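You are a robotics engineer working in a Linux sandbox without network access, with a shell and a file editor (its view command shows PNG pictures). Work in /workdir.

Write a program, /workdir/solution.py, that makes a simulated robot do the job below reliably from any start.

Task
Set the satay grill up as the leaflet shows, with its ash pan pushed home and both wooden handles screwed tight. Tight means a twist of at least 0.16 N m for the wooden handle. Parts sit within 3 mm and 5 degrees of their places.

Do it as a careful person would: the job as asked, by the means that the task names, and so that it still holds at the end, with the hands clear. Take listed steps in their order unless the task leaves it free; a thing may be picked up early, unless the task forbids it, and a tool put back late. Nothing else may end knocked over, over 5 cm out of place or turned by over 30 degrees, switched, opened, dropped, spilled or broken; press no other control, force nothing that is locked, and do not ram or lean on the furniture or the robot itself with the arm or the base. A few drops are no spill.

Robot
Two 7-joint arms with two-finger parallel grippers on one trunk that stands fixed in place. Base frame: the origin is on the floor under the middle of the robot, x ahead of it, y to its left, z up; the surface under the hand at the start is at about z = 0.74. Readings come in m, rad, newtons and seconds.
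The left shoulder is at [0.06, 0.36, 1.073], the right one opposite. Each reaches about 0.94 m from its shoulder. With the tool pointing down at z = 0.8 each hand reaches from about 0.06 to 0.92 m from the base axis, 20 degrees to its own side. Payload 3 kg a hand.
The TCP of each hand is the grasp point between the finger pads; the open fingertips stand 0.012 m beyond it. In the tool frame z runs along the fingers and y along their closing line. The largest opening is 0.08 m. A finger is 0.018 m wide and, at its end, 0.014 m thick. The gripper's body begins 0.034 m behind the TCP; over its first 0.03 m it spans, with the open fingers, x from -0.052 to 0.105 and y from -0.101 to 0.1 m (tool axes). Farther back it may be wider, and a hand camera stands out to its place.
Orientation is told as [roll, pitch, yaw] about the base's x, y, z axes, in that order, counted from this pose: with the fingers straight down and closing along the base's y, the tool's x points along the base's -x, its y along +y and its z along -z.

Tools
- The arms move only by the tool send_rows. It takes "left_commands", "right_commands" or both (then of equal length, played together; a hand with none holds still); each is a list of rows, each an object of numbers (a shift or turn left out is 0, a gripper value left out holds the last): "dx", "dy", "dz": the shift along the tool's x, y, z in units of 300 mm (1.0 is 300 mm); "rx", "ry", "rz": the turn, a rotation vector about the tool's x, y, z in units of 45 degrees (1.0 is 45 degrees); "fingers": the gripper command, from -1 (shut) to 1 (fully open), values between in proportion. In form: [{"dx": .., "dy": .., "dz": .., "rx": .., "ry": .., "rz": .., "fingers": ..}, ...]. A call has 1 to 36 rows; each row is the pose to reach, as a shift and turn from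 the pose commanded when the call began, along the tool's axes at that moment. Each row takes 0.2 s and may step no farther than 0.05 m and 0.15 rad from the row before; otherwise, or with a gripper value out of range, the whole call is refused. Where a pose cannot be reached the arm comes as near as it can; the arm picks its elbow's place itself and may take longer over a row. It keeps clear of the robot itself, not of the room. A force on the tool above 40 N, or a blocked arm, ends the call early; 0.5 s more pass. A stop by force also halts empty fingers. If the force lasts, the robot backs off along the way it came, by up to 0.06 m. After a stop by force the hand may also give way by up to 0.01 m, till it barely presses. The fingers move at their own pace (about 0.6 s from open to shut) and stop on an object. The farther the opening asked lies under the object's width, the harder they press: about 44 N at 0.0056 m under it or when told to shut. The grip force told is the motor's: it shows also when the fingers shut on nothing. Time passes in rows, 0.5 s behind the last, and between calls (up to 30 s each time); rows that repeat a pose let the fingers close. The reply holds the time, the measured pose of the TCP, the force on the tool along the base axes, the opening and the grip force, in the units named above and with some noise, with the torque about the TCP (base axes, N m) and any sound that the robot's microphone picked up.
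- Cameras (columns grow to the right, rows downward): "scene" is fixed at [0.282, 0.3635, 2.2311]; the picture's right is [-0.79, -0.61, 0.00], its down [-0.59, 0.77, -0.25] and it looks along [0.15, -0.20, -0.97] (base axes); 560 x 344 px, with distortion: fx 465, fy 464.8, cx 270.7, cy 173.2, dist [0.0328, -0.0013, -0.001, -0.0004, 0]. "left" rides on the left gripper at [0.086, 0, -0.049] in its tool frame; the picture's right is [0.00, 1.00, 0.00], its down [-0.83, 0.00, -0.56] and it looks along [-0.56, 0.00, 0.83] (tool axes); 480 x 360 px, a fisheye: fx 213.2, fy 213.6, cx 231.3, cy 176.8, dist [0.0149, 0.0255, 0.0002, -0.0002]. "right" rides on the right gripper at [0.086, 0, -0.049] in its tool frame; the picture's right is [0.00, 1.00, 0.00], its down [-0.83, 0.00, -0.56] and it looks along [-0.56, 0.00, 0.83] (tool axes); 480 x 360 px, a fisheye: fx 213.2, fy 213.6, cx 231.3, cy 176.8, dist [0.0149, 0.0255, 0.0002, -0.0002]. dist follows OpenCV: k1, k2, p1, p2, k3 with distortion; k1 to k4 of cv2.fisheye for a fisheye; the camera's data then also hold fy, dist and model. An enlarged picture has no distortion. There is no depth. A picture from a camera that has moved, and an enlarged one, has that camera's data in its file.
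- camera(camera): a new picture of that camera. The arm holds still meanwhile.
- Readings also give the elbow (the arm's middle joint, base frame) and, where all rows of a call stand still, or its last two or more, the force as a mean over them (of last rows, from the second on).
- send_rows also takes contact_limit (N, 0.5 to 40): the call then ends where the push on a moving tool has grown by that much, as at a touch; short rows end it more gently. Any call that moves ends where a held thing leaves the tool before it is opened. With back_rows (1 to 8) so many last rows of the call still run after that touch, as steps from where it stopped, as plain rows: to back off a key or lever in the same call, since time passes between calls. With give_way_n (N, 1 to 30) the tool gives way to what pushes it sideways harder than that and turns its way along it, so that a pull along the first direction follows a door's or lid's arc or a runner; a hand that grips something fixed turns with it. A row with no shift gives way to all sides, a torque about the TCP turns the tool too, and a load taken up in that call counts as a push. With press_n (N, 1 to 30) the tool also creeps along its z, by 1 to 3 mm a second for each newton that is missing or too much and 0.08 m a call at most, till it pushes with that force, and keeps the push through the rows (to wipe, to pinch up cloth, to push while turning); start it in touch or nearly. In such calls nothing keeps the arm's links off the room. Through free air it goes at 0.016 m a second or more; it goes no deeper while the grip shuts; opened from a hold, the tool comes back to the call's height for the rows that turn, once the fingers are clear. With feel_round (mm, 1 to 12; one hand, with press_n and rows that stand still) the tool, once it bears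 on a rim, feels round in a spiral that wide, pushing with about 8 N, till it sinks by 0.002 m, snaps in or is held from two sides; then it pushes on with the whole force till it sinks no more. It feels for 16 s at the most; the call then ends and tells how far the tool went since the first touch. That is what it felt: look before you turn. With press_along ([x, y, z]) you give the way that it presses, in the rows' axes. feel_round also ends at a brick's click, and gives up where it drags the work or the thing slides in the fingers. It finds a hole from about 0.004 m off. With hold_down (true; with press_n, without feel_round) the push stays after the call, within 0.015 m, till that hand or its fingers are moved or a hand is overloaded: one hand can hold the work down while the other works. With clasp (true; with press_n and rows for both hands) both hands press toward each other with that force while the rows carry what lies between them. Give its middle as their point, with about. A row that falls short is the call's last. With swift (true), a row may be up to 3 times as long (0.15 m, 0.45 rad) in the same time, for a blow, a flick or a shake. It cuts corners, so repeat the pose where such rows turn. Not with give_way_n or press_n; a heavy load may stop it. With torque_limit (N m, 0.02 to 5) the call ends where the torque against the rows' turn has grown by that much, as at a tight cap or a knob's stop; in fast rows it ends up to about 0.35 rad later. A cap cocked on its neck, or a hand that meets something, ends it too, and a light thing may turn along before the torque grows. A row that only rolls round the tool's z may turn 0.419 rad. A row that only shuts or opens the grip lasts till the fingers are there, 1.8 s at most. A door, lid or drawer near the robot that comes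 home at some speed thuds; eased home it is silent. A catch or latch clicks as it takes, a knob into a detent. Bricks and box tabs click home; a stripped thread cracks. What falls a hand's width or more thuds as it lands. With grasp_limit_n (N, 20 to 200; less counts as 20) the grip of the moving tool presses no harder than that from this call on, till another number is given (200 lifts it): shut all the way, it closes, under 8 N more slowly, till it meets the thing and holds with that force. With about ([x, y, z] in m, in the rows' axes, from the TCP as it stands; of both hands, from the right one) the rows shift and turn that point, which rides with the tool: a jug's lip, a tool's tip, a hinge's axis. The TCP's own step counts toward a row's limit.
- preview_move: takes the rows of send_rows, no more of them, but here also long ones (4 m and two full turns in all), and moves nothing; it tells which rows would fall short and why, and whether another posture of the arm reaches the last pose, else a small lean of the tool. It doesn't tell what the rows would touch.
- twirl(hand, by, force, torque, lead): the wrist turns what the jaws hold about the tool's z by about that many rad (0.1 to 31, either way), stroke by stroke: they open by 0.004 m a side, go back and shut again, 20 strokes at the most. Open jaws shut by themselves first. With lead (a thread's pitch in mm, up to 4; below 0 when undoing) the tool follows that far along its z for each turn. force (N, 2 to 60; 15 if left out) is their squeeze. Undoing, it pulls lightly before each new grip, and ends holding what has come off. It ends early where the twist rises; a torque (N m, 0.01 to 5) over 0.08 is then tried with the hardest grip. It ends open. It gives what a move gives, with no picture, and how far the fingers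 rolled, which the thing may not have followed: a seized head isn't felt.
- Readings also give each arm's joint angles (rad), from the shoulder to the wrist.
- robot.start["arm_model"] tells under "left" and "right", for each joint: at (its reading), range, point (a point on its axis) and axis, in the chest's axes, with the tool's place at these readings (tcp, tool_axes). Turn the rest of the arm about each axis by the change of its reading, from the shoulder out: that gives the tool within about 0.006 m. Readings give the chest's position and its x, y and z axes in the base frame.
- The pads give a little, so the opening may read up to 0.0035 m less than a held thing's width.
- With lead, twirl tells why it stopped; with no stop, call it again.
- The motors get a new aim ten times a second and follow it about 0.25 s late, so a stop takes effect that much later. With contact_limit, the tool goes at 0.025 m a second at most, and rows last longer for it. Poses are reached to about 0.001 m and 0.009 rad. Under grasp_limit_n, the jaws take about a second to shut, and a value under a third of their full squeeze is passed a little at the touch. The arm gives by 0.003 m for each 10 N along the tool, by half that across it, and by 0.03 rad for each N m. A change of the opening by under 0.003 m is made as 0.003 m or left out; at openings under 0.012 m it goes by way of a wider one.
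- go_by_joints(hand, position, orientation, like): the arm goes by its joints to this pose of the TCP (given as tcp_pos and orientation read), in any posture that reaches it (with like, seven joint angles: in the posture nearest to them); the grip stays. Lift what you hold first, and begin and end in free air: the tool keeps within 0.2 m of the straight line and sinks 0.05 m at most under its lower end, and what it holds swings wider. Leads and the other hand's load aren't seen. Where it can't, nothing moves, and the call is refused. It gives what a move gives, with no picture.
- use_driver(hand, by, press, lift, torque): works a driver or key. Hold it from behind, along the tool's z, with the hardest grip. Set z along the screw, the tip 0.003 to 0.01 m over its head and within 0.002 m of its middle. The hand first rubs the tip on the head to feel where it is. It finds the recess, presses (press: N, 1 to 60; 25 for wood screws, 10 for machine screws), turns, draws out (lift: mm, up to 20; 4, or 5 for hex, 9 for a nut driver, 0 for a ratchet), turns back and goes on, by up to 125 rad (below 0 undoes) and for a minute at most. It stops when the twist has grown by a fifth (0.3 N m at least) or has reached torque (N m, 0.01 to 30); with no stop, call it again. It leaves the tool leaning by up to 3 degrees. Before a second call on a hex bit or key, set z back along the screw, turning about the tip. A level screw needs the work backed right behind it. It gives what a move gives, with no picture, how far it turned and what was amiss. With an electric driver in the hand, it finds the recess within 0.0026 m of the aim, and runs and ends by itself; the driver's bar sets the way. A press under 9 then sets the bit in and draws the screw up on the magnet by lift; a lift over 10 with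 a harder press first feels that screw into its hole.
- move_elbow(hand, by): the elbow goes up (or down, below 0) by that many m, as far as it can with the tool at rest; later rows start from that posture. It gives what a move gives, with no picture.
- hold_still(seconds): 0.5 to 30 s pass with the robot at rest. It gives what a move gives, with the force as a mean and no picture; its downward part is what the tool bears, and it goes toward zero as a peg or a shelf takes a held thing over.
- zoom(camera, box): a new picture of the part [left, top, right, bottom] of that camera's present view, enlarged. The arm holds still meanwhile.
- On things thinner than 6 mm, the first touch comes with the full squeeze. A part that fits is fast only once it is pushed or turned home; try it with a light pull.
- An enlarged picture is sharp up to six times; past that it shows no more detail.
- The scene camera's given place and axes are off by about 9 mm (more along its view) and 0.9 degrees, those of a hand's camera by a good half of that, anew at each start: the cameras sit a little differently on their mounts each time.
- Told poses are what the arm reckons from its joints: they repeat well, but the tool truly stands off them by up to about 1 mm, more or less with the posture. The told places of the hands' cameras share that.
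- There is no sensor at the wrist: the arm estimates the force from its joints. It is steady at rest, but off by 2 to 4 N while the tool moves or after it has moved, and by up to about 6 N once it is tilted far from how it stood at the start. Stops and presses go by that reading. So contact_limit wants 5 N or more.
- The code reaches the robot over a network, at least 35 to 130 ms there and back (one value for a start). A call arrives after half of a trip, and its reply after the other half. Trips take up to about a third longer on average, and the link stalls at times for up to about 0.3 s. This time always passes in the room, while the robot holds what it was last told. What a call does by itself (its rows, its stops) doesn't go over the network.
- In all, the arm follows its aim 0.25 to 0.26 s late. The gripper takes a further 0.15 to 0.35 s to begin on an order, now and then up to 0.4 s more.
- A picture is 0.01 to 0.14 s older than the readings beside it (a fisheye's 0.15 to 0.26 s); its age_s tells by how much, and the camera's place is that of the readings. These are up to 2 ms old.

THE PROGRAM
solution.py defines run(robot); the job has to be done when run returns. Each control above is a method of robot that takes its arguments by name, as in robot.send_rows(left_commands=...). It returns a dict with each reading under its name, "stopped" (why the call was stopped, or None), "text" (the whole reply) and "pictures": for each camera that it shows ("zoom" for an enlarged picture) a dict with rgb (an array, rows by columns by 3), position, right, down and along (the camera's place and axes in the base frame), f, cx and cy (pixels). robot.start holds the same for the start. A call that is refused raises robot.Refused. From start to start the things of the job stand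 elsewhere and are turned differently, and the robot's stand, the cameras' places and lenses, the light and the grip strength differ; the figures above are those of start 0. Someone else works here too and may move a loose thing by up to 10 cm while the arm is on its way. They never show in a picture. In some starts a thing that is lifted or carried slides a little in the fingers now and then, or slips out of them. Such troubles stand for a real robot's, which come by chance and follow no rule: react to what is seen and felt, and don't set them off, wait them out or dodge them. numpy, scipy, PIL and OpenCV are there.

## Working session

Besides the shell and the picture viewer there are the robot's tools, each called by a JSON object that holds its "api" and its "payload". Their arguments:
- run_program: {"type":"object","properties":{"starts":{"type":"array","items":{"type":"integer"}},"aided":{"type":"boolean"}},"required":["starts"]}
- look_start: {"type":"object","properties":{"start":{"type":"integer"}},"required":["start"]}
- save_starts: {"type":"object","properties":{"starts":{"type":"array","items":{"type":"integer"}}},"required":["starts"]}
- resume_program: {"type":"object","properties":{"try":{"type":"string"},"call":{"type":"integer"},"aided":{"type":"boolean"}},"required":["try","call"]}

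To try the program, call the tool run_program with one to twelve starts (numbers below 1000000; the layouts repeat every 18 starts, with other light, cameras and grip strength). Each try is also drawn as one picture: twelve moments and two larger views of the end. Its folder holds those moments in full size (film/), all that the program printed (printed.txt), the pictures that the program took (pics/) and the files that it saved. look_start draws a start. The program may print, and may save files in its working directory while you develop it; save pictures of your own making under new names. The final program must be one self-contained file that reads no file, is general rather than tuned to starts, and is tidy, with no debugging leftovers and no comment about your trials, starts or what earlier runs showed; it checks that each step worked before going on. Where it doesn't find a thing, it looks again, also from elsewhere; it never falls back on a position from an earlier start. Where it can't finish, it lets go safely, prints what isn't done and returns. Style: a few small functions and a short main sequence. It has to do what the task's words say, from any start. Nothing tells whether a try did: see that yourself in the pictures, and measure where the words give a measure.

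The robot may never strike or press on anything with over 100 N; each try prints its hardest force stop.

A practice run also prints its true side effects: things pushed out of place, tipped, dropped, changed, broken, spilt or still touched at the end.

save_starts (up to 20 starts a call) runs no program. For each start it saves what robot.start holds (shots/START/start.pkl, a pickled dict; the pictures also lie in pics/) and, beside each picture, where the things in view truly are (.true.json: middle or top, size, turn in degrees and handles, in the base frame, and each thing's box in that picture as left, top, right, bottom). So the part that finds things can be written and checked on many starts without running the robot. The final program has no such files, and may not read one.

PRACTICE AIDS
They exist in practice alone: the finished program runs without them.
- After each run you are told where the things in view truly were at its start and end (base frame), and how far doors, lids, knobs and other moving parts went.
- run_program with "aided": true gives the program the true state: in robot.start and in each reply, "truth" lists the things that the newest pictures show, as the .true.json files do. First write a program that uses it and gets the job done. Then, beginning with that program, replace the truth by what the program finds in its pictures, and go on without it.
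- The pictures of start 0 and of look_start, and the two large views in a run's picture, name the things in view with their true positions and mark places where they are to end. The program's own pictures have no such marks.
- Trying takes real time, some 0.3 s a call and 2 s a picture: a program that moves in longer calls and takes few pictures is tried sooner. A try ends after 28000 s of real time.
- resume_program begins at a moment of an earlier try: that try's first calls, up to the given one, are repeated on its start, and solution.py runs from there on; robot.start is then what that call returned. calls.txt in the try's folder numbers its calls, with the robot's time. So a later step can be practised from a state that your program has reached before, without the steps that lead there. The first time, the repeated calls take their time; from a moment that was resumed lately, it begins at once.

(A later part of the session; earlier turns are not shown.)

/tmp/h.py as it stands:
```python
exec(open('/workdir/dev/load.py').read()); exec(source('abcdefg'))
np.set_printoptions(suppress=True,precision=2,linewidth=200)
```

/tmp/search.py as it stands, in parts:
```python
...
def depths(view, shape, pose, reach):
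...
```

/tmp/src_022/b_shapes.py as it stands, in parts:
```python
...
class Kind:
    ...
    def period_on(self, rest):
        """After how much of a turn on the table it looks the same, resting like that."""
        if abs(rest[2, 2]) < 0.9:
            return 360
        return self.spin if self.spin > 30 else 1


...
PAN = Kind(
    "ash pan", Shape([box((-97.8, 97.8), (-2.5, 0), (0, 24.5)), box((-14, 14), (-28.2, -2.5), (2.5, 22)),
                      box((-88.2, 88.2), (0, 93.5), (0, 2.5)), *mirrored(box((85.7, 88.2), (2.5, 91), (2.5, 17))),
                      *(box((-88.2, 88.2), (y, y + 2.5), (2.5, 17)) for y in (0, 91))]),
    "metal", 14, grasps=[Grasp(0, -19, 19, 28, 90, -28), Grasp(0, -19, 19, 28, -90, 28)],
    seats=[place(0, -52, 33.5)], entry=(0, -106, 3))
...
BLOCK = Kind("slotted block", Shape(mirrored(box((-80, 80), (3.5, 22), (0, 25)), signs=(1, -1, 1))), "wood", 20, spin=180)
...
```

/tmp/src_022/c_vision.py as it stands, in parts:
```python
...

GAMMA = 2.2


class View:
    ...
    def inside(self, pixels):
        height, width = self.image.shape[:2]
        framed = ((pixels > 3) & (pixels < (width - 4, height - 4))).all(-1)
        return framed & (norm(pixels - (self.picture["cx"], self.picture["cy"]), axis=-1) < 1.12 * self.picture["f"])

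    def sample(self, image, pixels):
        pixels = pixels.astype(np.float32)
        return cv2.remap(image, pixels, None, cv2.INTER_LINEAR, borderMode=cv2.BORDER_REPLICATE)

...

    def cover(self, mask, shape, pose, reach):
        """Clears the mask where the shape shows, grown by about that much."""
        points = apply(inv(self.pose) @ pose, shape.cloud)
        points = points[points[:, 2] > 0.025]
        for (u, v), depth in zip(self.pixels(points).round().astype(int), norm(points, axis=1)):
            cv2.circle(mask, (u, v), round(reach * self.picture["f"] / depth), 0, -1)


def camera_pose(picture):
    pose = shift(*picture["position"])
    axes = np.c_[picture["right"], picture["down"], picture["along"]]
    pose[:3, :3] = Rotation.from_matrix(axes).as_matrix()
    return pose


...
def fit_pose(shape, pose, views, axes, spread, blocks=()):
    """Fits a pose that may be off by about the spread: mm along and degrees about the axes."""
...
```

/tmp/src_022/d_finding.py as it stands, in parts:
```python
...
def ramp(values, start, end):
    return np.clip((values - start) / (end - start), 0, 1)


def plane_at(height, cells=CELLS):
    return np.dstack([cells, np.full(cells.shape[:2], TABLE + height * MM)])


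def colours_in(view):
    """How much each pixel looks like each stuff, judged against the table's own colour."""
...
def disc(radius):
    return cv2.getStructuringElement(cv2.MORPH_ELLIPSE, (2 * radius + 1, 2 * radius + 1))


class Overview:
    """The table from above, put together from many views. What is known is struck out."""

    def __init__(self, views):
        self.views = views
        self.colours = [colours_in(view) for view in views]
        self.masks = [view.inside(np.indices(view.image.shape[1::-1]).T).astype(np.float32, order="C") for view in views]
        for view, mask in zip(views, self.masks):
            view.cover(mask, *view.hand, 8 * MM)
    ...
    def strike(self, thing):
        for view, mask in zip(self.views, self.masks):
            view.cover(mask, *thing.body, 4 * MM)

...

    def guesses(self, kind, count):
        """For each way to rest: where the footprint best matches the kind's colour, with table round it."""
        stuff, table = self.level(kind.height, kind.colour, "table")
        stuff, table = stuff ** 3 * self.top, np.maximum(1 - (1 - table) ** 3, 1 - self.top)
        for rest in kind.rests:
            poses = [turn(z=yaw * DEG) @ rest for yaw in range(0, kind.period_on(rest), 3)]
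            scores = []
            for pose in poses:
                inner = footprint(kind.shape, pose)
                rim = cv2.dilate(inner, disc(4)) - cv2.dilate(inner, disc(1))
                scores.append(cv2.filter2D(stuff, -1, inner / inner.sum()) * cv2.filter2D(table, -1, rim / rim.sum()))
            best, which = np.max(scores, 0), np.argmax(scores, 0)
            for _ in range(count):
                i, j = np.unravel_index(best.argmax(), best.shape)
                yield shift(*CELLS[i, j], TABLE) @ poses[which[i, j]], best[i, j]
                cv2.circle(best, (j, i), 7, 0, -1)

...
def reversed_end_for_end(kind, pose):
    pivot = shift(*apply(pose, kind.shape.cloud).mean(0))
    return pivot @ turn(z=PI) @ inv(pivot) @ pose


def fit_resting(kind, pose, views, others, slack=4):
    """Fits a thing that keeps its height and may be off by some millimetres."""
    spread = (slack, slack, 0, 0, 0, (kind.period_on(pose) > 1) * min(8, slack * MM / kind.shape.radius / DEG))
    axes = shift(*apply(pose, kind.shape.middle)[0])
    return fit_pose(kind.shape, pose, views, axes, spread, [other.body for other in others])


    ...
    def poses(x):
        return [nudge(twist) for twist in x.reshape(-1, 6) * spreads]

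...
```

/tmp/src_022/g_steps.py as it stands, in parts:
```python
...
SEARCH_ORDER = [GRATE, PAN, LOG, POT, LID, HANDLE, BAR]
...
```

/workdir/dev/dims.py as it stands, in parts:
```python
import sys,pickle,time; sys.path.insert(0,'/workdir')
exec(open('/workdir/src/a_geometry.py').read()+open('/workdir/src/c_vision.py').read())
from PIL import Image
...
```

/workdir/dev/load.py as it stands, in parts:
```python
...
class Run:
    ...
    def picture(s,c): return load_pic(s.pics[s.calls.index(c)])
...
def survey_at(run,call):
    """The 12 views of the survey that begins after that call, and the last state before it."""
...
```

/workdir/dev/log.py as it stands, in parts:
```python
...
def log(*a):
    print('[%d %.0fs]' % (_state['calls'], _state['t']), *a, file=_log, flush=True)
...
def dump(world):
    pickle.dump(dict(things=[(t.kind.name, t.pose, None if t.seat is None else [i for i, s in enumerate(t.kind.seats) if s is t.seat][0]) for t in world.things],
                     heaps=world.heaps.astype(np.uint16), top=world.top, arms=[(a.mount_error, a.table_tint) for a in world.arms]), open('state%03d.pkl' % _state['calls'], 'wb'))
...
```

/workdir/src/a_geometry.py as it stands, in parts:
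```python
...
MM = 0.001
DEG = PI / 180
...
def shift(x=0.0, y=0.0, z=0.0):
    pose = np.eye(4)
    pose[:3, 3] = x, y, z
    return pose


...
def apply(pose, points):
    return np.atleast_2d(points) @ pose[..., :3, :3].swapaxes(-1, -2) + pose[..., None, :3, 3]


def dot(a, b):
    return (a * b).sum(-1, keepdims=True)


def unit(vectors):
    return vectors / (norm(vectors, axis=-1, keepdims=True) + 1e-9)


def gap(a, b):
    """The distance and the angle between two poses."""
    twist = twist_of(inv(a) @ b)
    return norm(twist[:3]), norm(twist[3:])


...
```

View /tmp/a.png

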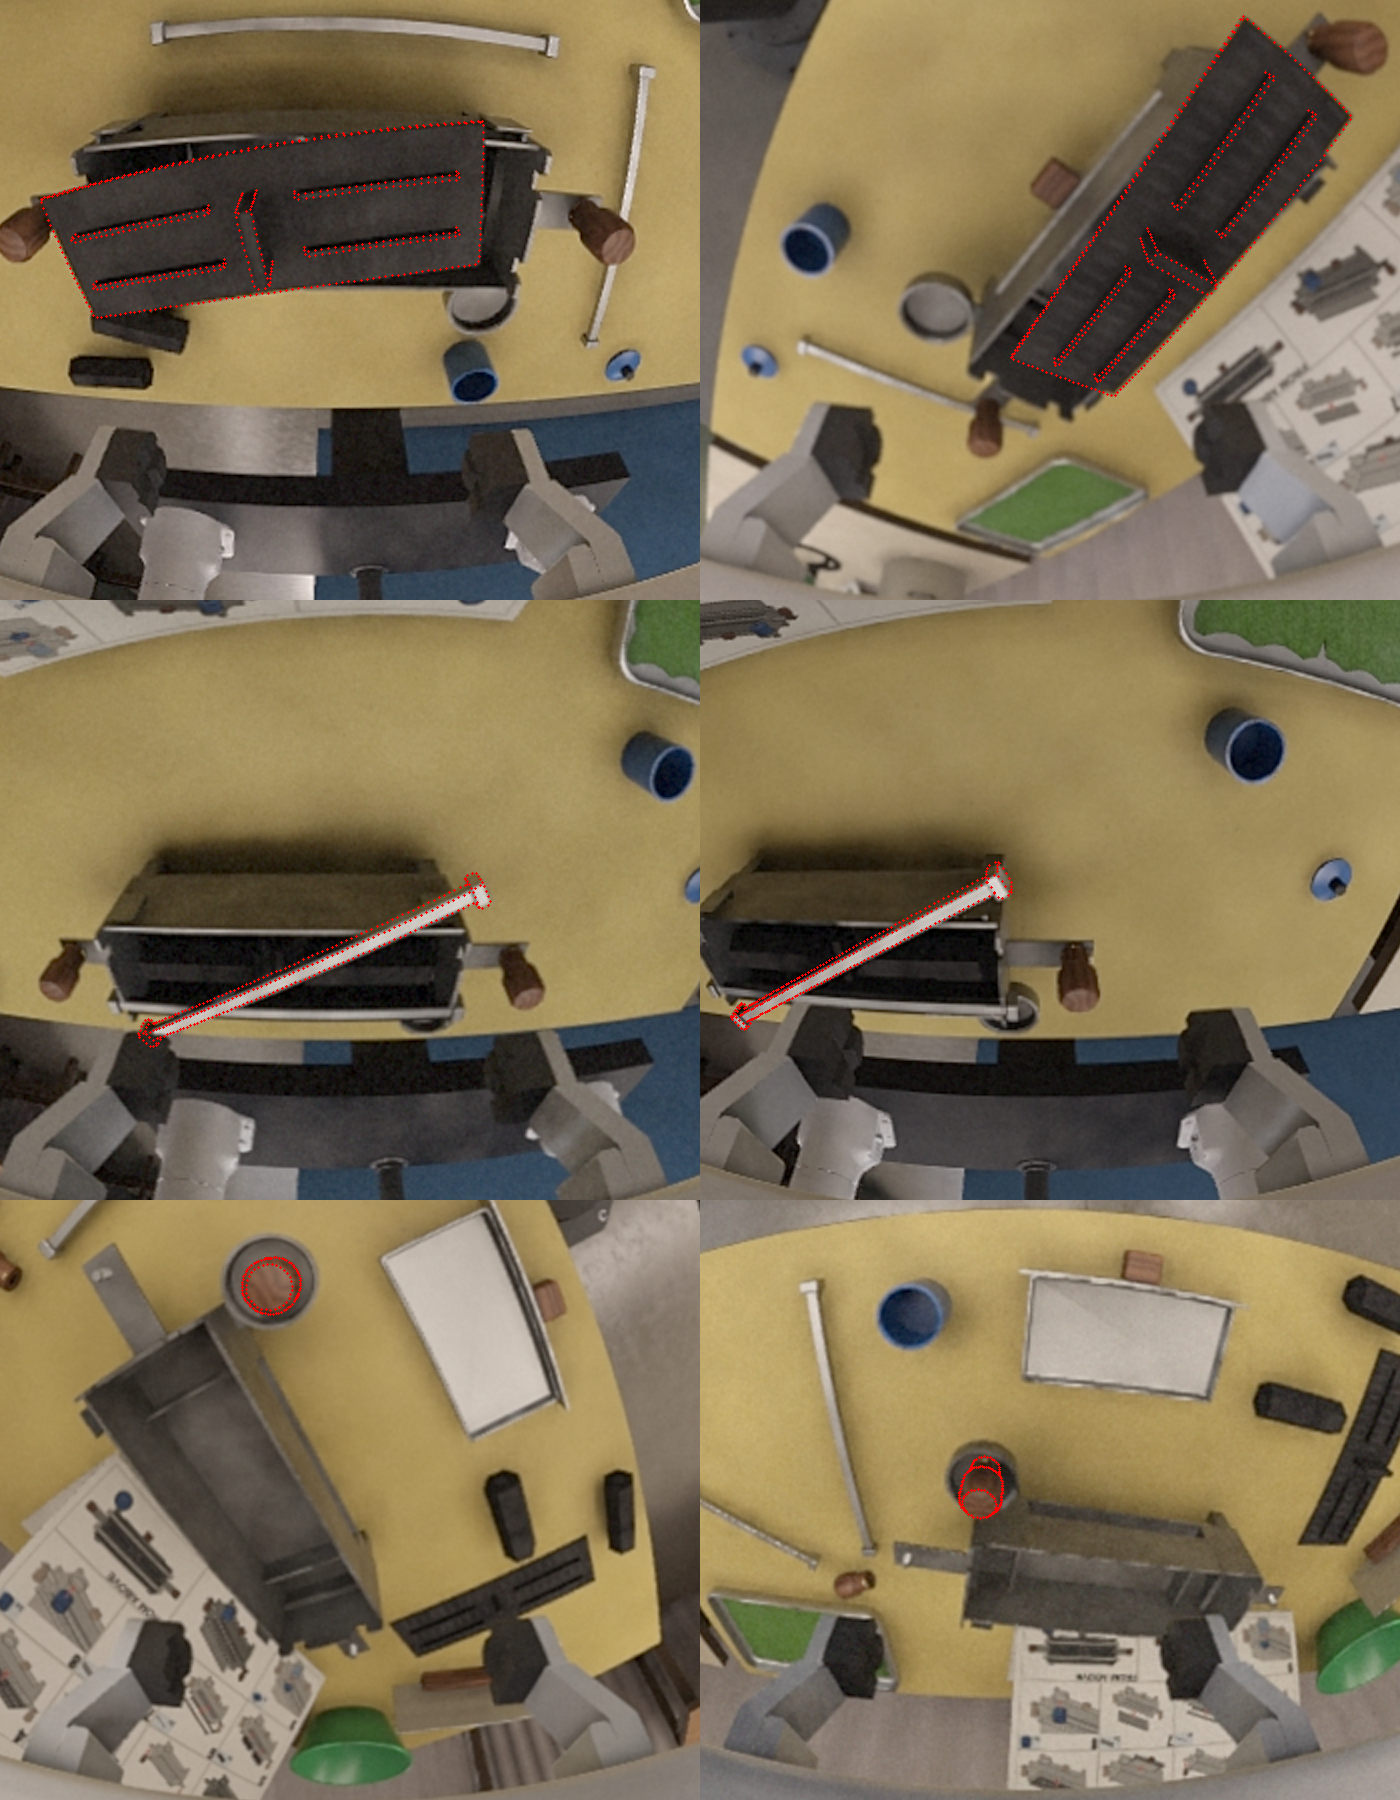

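```bash
cd /workdir && cat > /tmp/f6.py <<'EOF'
exec(open('/tmp/h.py').read())
def best(O,kind,V,known):
    found=[]
    for pose,score in O.guesses(kind,3):
        for guess in (pose,reversed_end_for_end(kind,pose))[:1+(kind.period_on(pose)==360)]:
            f,q=fit_resting(kind,guess,V,known); found.append((q*score**.5,q,f))
    return max(found,key=lambda i:i[0])
for run in sorted(glob.glob('runs/01[89]_*'))[int(sys.argv[1])::2]:
    V,things=survey_at(run[5:],0); O=Overview(V); known=things
    for t in things: O.strike(t)
    print(run[-2:],*['%s %.0f/%.0f'%(kind.name.split()[-1][:3],q*100,r*100) for kind in SEARCH_ORDER+[BLOCK] for r,q,f in [best(O,kind,V,known)]],flush=True)
EOF
(OMP_NUM_THREADS=1 python /tmp/f6.py 0 > /tmp/f6_0.txt &  OMP_NUM_THREADS=1 python /tmp/f6.py 1 > /tmp/f6_1.txt; wait); cat /tmp/f6_0.txt /tmp/f6_1.txt
for f in runs/019*/log.txt; do sed -n '/INSPECT/,$p' $f | grep "fit inspect" | awk '{for(i=1;i<=NF;i++) if($i=="q") printf "%s %s  ", $(i-1), $(i+1)} END {print ""}'; done
```

```text
37 gra 89/40 pan 83/63 log 46/21 pot 81/41 lid 72/36 han 38/21 bar 52/36 blo 75/27
41 gra 36/15 pan 36/28 log 39/18 pot 68/26 lid 34/12 han 67/29 bar 52/43 blo 47/17
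43 gra 34/14 pan 52/38 log 46/22 pot 88/40 lid 76/27 han 65/32 bar 59/42 blo 75/33
54 gra 44/18 pan 53/40 log 45/21 pot 0/0 lid 74/34 han 53/27 bar 45/32 blo 35/14
57 gra 70/31 pan 49/37 log 47/23 pot 27/9 lid 44/15 han 41/22 bar 47/40 blo 81/32
64 gra 100/45 pan 42/32 log 41/19 pot 0/0 lid 63/29 han 43/26 bar 39/33 blo 57/27
66 gra 83/39 pan 79/58 log 33/17 pot 20/8 lid 74/36 han 45/23 bar 45/35 blo 45/19
68 gra 31/13 pan 51/41 log 47/24 pot 83/29 lid 79/33 han 39/22 bar 70/49 blo 62/26
70 gra 73/28 pan 56/44 log 43/20 pot 84/39 lid 63/28 han 49/21 bar 59/46 blo 59/22
40 gra 23/10 pan 38/28 log 47/22 pot 96/40 lid 62/31 han 75/36 bar 63/46 blo 87/36
42 gra 50/20 pan 56/43 log 45/21 pot 88/39 lid 57/19 han 51/25 bar 30/22 blo 38/14
45 gra 50/21 pan 71/56 log 42/20 pot 16/6 lid 76/37 han 58/27 bar 73/50 blo 58/23
56 gra 29/14 pan 33/25 log 44/22 pot 93/42 lid 68/39 han 69/28 bar 41/31 blo 52/19
62 gra 80/39 pan 54/40 log 57/27 pot 90/39 lid 77/44 han 76/33 bar 45/33 blo 29/11
65 gra 28/12 pan 45/34 log 52/23 pot 0/0 lid 72/31 han 64/29 bar 55/39 blo 31/12
67 gra 34/15 pan 55/42 log 51/25 pot 0/0 lid 62/28 han 57/27 bar 35/25 blo 61/26
69 gra 50/21 pan 51/38 log 42/20 pot 91/38 lid 76/32 han 67/32 bar 34/24 blo 84/37
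71 gra 33/15 pan 87/66 log 39/20 pot 68/23 lid 70/30 han 56/29 bar 41/34 blo 40/17

grate 0.41  pan 0.93  log 0.56  log 0.57  pot 0.88  lid 0.87  handle 0.89  handle 0.91  bar 0.96  bar 0.93  shield 0.79  

grate 0.34  pan 0.94  log 0.37  handle 0.92  handle 0.91  log 0.59  pot 1.00  lid 0.89  bar 0.97  bar 0.98  shield 0.92  

handle 0.95  pan 0.90  handle 0.95  grate 0.53  log 0.90  log 0.87  pot 0.81  lid 0.91  bar 0.92  bar 0.95  shield 0.84  
handle 0.92  handle 0.94  grate 0.65  pan 0.91  log 0.64  log 0.52  pot 0.91  lid 0.92  bar 0.96  bar 0.89  shield 0.86  
grate 0.56  pan 0.93  log 0.77  log 0.76  pot 0.94  lid 0.89  handle 0.93  handle 0.92  bar 0.97  bar 0.97  shield 0.93  
grate 0.58  pan 0.90  handle 0.96  handle 0.94  log 0.78  log 0.71  bar 0.96  bar 0.89  pot 0.97  shield 0.87  lid 0.88  
grate 0.44  pan 0.86  log 0.89  log 0.76  pot 0.84  lid 0.90  handle 0.96  handle 0.85  bar 0.95  bar 0.94  shield 0.85  
grate 0.39  pan 0.89  handle 0.90  handle 0.92  log 0.84  log 0.86  pot 0.81  lid 0.87  bar 0.93  bar 0.94  shield 0.94  
```

```bash
cd /workdir && cat > /tmp/f7.py <<'EOF'
exec(open('/tmp/h.py').read())
for run,call in [('019_start54',241),('019_start62',260),('019_start65',434),('019_start66',128),('019_start68',186),('019_start68',417),('019_start70',206),('019_start71',280),('018_start40',476),('018_start42',199),('018_start43',429)]:
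    try: V,things=survey_at(run,call)
    except Exception as e: print(run,e); continue
    out=[]
    for t in things:
        if t.seat is not None:
            k=t.kind; d=min(3,1.5*MM/k.shape.radius/DEG)
            f,q=fit_pose(k.shape,t.pose,V,t.pose@shift(*k.shape.middle),(1.5,1.5,1.5,d,d,d*(k.spin>30)),[o.body for o in things if o is not t])
            g=gap(f@shift(*k.shape.middle),t.pose@shift(*k.shape.middle)); out.append('%s %.2f (%.1f %.1f)'%(k.name.split()[-1][:4],q,g[0]/MM,g[1]/DEG))
    print(run[-2:],call,*out,flush=True)
EOF
python /tmp/f7.py
```

```text
54 241 hand 0.87 (2.2 0.8) pan 0.54 (0.8 1.0) hand 0.83 (1.1 1.0)
62 260 grat 0.72 (1.0 0.7) pan 0.87 (1.2 0.6) log 0.68 (1.8 0.5) hand 0.81 (0.6 0.8) hand 0.84 (1.2 1.1)
65 434 hand 0.89 (2.0 0.6) pan 0.84 (0.9 0.9) hand 0.88 (0.9 0.9) grat 0.70 (1.1 0.5)
66 128 hand 0.89 (1.5 0.5) hand 0.89 (1.9 1.9)
68 186 grat 0.72 (2.1 0.4) pan 0.89 (0.9 1.2) hand 0.90 (2.0 0.8) hand 0.89 (1.0 0.5)
68 417 grat 0.59 (3.4 0.3) pan 0.88 (0.7 1.1) hand 0.88 (0.9 0.6) hand 0.92 (0.6 0.5) log 0.70 (1.5 0.7) log 0.66 (0.9 0.7) bar 0.77 (0.8 0.4) bar 0.75 (0.8 0.6) pot 0.82 (1.3 2.3) shie 0.87 (1.4 0.3)
70 206 grat 0.74 (1.3 0.7) pan 0.77 (2.0 0.2) hand 0.86 (1.6 1.0) hand 0.88 (0.9 0.1)
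71 280 grat 0.39 (1.3 0.8) pan 0.79 (1.2 0.5) log 0.70 (1.4 0.7) log 0.56 (1.3 0.7) hand 0.89 (2.0 0.5) hand 0.94 (1.2 0.9) bar 0.74 (2.7 0.1)
018_start40 True is not in list
42 199 grat 0.67 (1.0 1.3) pan 0.82 (1.4 0.4) log 0.76 (1.3 0.7) hand 0.89 (1.7 0.4) hand 0.84 (1.1 0.4)
43 429 grat 0.42 (3.3 0.4) pan 0.83 (2.1 0.5) log 0.71 (1.5 0.8) log 0.63 (1.3 0.6) hand 0.84 (0.1 0.2) hand 0.86 (0.3 0.6) bar 0.70 (0.9 0.5) bar 0.78 (0.8 0.8)
```

```bash
cd /workdir && python - <<'EOF'
import re
p='src/c_vision.py'; s=open(p).read()
a=s.index('    def cover(self'); b=s.index('def camera_pose')
s=s[:a]+'''    def depths(self, shape, pose, reach):
        """How far off the shape is at each pixel, grown by about that much."""
        points, image = apply(inv(self.pose) @ pose, shape.cloud), np.full(self.image.shape[:2], FAR, np.float32)
        points = points[np.argsort(-norm(points, axis=1))]
        points = points[points[:, 2] > 0.025]
        for (u, v), depth in zip(self.pixels(points).round().astype(int), norm(points, axis=1)):
            cv2.circle(image, (u, v), round(reach * self.picture["f"] / depth), depth, -1)
        return image


'''+s[b:]
s=s.replace('GAMMA = 2.2\n','GAMMA = 2.2\nFAR = 9\n')
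open(p,'w').write(s)

p='src/d_finding.py'; s=open(p).read()
a=s.index('class Overview:'); b=s.index('    def guesses(')
s=s[:a]+'''@cache
def outlines(shape):
    """Directions all round a shape, and some of the edge points that show from each."""
    directions = Rotation.create_group("I").apply(unit(np.array([0.13, 0.31, 0.94])))
    shown = [shape.outline(shape.middle + 0.4 * direction) for direction in directions]
    return directions, np.array([some[np.linspace(0, len(some) - 1, 48).astype(int)] for some in shown])


class Clues:
    """What a view shows beside the things that are struck out: colours, edges, and how far it is free.
    An edge is a vector at twice its angle, so that it does not matter which of its sides is brighter."""

    def __init__(self, view):
        self.view, self.colours = view, colours_in(view)
        self.free = FAR * view.inside(np.indices(view.image.shape[1::-1]).T).astype(np.float32, order="C")
        light = np.log(view.image) / np.float32(4 * view.grain)
        squares = ((cv2.Sobel(light, -1, 1, 0) + 1j * cv2.Sobel(light, -1, 0, 1)) ** 2).sum(2)
        self.edges = np.dstack([squares.real, squares.imag]) / (abs(squares)[..., None] + 14)
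        self.strike(*view.hand, 8 * MM)

    def trace(self, shape, placed, shown):
        """The pixels of edge points, their edges' directions there, and whether nothing known hides them."""
        points, ahead = (apply(placed, ends[shown]).astype(np.float32) for ends in (shape.points, shape.points + MM * shape.tangents))
        pixels = self.view.pixels(points)
        return pixels, unit(self.view.pixels(ahead) - pixels), norm(points, axis=2) < self.view.sample(self.free, pixels) + 8 * MM

    def strike(self, shape, pose, reach):
        placed = inv(self.view.pose) @ pose
        pixels, along, seen = self.trace(shape, placed, shape.outline(inv(placed)[:3, 3])[None])
        cv2.polylines(self.edges, np.stack([pixels - along, pixels + along], -2)[seen].round().astype(np.int32), False, 0, 3)
        self.free = np.minimum(self.free, self.view.depths(shape, pose, reach))

    def match(self, kind, poses, blur):
        """How well the view agrees with a thing at each of the poses."""
        (directions, shown), placed = outlines(kind.shape), inv(self.view.pose) @ poses
        eyes = inv(placed)[:, :3, 3] - kind.shape.middle
        pixels, along, seen = self.trace(kind.shape, placed, shown[(eyes @ directions.T).argmax(1)])
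        x, y = np.moveaxis(along, 2, 0)
        edges = dot(self.view.sample(cv2.GaussianBlur(self.edges, (0, 0), blur), pixels), np.dstack([y * y - x * x, -2 * x * y]))
        stuff = self.view.sample(self.colours[kind.colour], 0.7 * pixels + 0.3 * pixels.mean(1, keepdims=True))
        return (seen * edges[..., 0]).mean(1) * (0.1 + (seen * stuff).sum(1) / (seen.sum(1) + 1))


class Overview:
    """The table as many views show it. What is known is struck out."""

    def __init__(self, views):
        self.views, self.clues, self.known = views, [Clues(view) for view in views], []
        bare = cv2.erode((self.level(0, "table")[0] > 0.6).astype(np.uint8), disc(2))
        outline = max(cv2.findContours(bare, cv2.RETR_EXTERNAL, cv2.CHAIN_APPROX_SIMPLE)[0], key=len)
        self.top = cv2.fillConvexPoly(0 * bare, cv2.boxPoints(cv2.minAreaRect(outline)).astype(np.int32), 1)

    def strike(self, thing):
        self.known.append(thing)
        for clues in self.clues:
            clues.strike(*thing.body, 4 * MM)

    def level(self, height, *colours):
        """For each cell at that height: the share of the views that show each colour there."""
        points, sums = plane_at(height), 0
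        for view, clues in zip(self.views, self.clues):
            near, mask = apply(inv(view.pose), points).astype(np.float32), np.float32(clues.free == FAR)
            layers = np.dstack([mask * clues.colours[colour] for colour in colours] + [mask])
            weight = ramp(norm(near, axis=-1, keepdims=True), 0.85, 0.35) ** 2
            sums = sums + weight * view.sample(layers, view.pixels(near))
        return ((sums[..., :-1] + 0.01) / (sums[..., -1:] + 0.02)).astype(np.float32).transpose(2, 0, 1)

    def match(self, kind, poses, blur=1):
        """How well the five most telling views agree with a thing at each of the poses."""
        return np.sort([clues.match(kind, poses, blur) for clues in self.clues], 0)[-5:].mean(0)

'''+s[b:]
open(p,'w').write(s)
EOF
cat > /tmp/f6.py <<'EOF'
exec(open('/tmp/h.py').read())
def cands(O,kind):
    found=[]
    for pose,score in O.guesses(kind,3):
        for guess in (pose,reversed_end_for_end(kind,pose))[:1+(kind.period_on(pose)==360)]:
            f,q=fit_resting(kind,guess,O.views,O.known); found.append((q,score,O.match(kind,f[None])[0],f))
    return found
out=[]
for run in sorted(glob.glob('runs/01[89]_*'))[int(sys.argv[1])::2]:
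    V,things=survey_at(run[5:],0); O=Overview(V); O.strike(things[0]); K=[k for k in SEARCH_ORDER for _ in k.seats]+[BLOCK]
    for n,kind in enumerate(K+SEARCH_ORDER+[BLOCK]):
        C=cands(O,kind); left=[t for t in things if t.kind is kind and t not in O.known]
        for q,s,m,f in C:
            ok=[t for t in left if norm(apply(f,kind.shape.middle)[0]-t.middle)<0.004 and (kind is not PAN or gap(f,t.pose)[1]<0.2)]
            out.append((run[-2:],n,kind.name,q,s,m,bool(ok)))
        if left and n<len(K):
            f=max(C,key=lambda c:c[0]*c[1]**.5)[3]; O.strike(min(left,key=lambda t:norm(apply(f,kind.shape.middle)[0]-t.middle)))
        if n==len(K)-1:
            for t in things:
                if t not in O.known: O.strike(t)
pickle.dump(out,open('/tmp/f6_%s.pkl'%sys.argv[1],'wb'))
EOF
(OMP_NUM_THREADS=1 python /tmp/f6.py 0 &  OMP_NUM_THREADS=1 python /tmp/f6.py 1; wait)
cat > /tmp/f6b.py <<'EOF'
import pickle,numpy as np
D=pickle.load(open('/tmp/f6_0.pkl','rb'))+pickle.load(open('/tmp/f6_1.pkl','rb'))
for k in dict.fromkeys(d[2] for d in D):
    for name,f in [('m',lambda d:d[5]),('q*m',lambda d:d[3]*d[5]),('q*sqrt m',lambda d:d[3]*max(d[5],0)**.5),('q*sqrt(sm)',lambda d:d[3]*max(d[5]*d[4],0)**.5)]:
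        T={}
        for d in D:
            if d[2]==k and d[6]: T[d[:2]]=max(T.get(d[:2],0),f(d))
        F=sorted(f(d) for d in D if d[2]==k and not d[6] and d[1]>=11); G=sorted(f(d) for d in D if d[2]==k and not d[6] and d[1]<11)
        print('%-14s %-10s true'%(k,name),np.round(sorted(T.values())[:3],2),len(T),'absent',np.round(F[-3:],2),'wrong',np.round(G[-3:],2))
EOF
python /tmp/f6b.py
```

```text
Still running in the background as job /tmp/bash_jobs.1000/a5e20e76750b (pid 8133).
```

```bash
cat /tmp/bash_jobs.1000/a5e20e76750b/stdout /tmp/bash_jobs.1000/a5e20e76750b/stderr | tail -50
```

```text
fire grate     m          true [0.57 0.59 0.63] 18 absent [0.01 0.02 0.02] wrong [0.5  0.53 0.53]
fire grate     q*m        true [0.43 0.46 0.49] 18 absent [0.01 0.01 0.01] wrong [0.35 0.37 0.38]
fire grate     q*sqrt m   true [0.57 0.6  0.61] 18 absent [0.06 0.07 0.08] wrong [0.5  0.5  0.52]
fire grate     q*sqrt(sm) true [0.52 0.53 0.54] 18 absent [0.03 0.03 0.04] wrong [0.41 0.42 0.43]
ash pan        m          true [0.49 0.54 0.57] 18 absent [0.31 0.36 0.4 ] wrong [0.6  0.61 0.61]
ash pan        q*m        true [0.34 0.41 0.43] 18 absent [0.14 0.18 0.2 ] wrong [0.39 0.39 0.4 ]
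ash pan        q*sqrt m   true [0.48 0.55 0.56] 18 absent [0.25 0.3  0.31] wrong [0.51 0.51 0.51]
ash pan        q*sqrt(sm) true [0.45 0.52 0.54] 18 absent [0.18 0.22 0.23] wrong [0.49 0.49 0.49]
charcoal log   m          true [0.59 0.59 0.59] 36 absent [0.07 0.08 0.1 ] wrong [0.47 0.48 0.52]
charcoal log   q*m        true [0.45 0.45 0.46] 36 absent [0.03 0.03 0.04] wrong [0.3  0.31 0.37]
charcoal log   q*sqrt m   true [0.56 0.57 0.58] 36 absent [0.13 0.13 0.13] wrong [0.43 0.46 0.51]
charcoal log   q*sqrt(sm) true [0.46 0.47 0.48] 36 absent [0.06 0.06 0.06] wrong [0.32 0.34 0.39]
basting pot    m          true [0.75 0.75 0.76] 18 absent [0.03 0.04 0.04] wrong [0.11 0.13]
basting pot    q*m        true [0.64 0.65 0.67] 18 absent [0.01 0.03 0.03] wrong [0.03 0.04]
basting pot    q*sqrt m   true [0.74 0.74 0.75] 18 absent [0.1  0.13 0.14] wrong [0.08 0.11]
basting pot    q*sqrt(sm) true [0.52 0.52 0.54] 18 absent [0.04 0.04 0.05] wrong [0.04 0.06]
pot lid        m          true [0.48 0.48 0.51] 18 absent [0.05 0.05 0.05] wrong [0.16 0.19 0.37]
pot lid        q*m        true [0.38 0.38 0.42] 18 absent [0.03 0.04 0.04] wrong [0.06 0.08 0.22]
pot lid        q*sqrt m   true [0.55 0.55 0.58] 18 absent [0.16 0.16 0.17] wrong [0.17 0.19 0.37]
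pot lid        q*sqrt(sm) true [0.44 0.46 0.46] 18 absent [0.08 0.08 0.09] wrong [0.09 0.09 0.19]
wooden handle  m          true [0.58 0.59 0.6 ] 36 absent [0.22 0.34 0.34] wrong [0.38 0.4  0.4 ]
wooden handle  q*m        true [0.49 0.5  0.51] 36 absent [0.08 0.15 0.15] wrong [0.21 0.24 0.24]
wooden handle  q*sqrt m   true [0.64 0.65 0.67] 36 absent [0.18 0.25 0.25] wrong [0.37 0.37 0.38]
wooden handle  q*sqrt(sm) true [0.57 0.58 0.61] 36 absent [0.1  0.14 0.15] wrong [0.25 0.25 0.26]
skewer bar     m          true [0.47 0.47 0.47] 36 absent [0.54 0.57 0.58] wrong [0.5  0.51 0.53]
skewer bar     q*m        true [0.32 0.33 0.36] 36 absent [0.39 0.39 0.4 ] wrong [0.33 0.35 0.38]
skewer bar     q*sqrt m   true [0.47 0.48 0.51] 36 absent [0.52 0.53 0.53] wrong [0.49 0.49 0.54]
skewer bar     q*sqrt(sm) true [0.44 0.45 0.48] 36 absent [0.36 0.37 0.37] wrong [0.44 0.45 0.46]
slotted block  m          true [0.38 0.39 0.4 ] 16 absent [0.36 0.44 0.44] wrong [0.44 0.44 0.46]
slotted block  q*m        true [0.24 0.24 0.24] 16 absent [0.21 0.27 0.27] wrong [0.27 0.27 0.28]
slotted block  q*sqrt m   true [0.38 0.38 0.39] 16 absent [0.34 0.41 0.41] wrong [0.41 0.41 0.42]
slotted block  q*sqrt(sm) true [0.18 0.19 0.19] 16 absent [0.16 0.16 0.17] wrong [0.23 0.24 0.26]
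```

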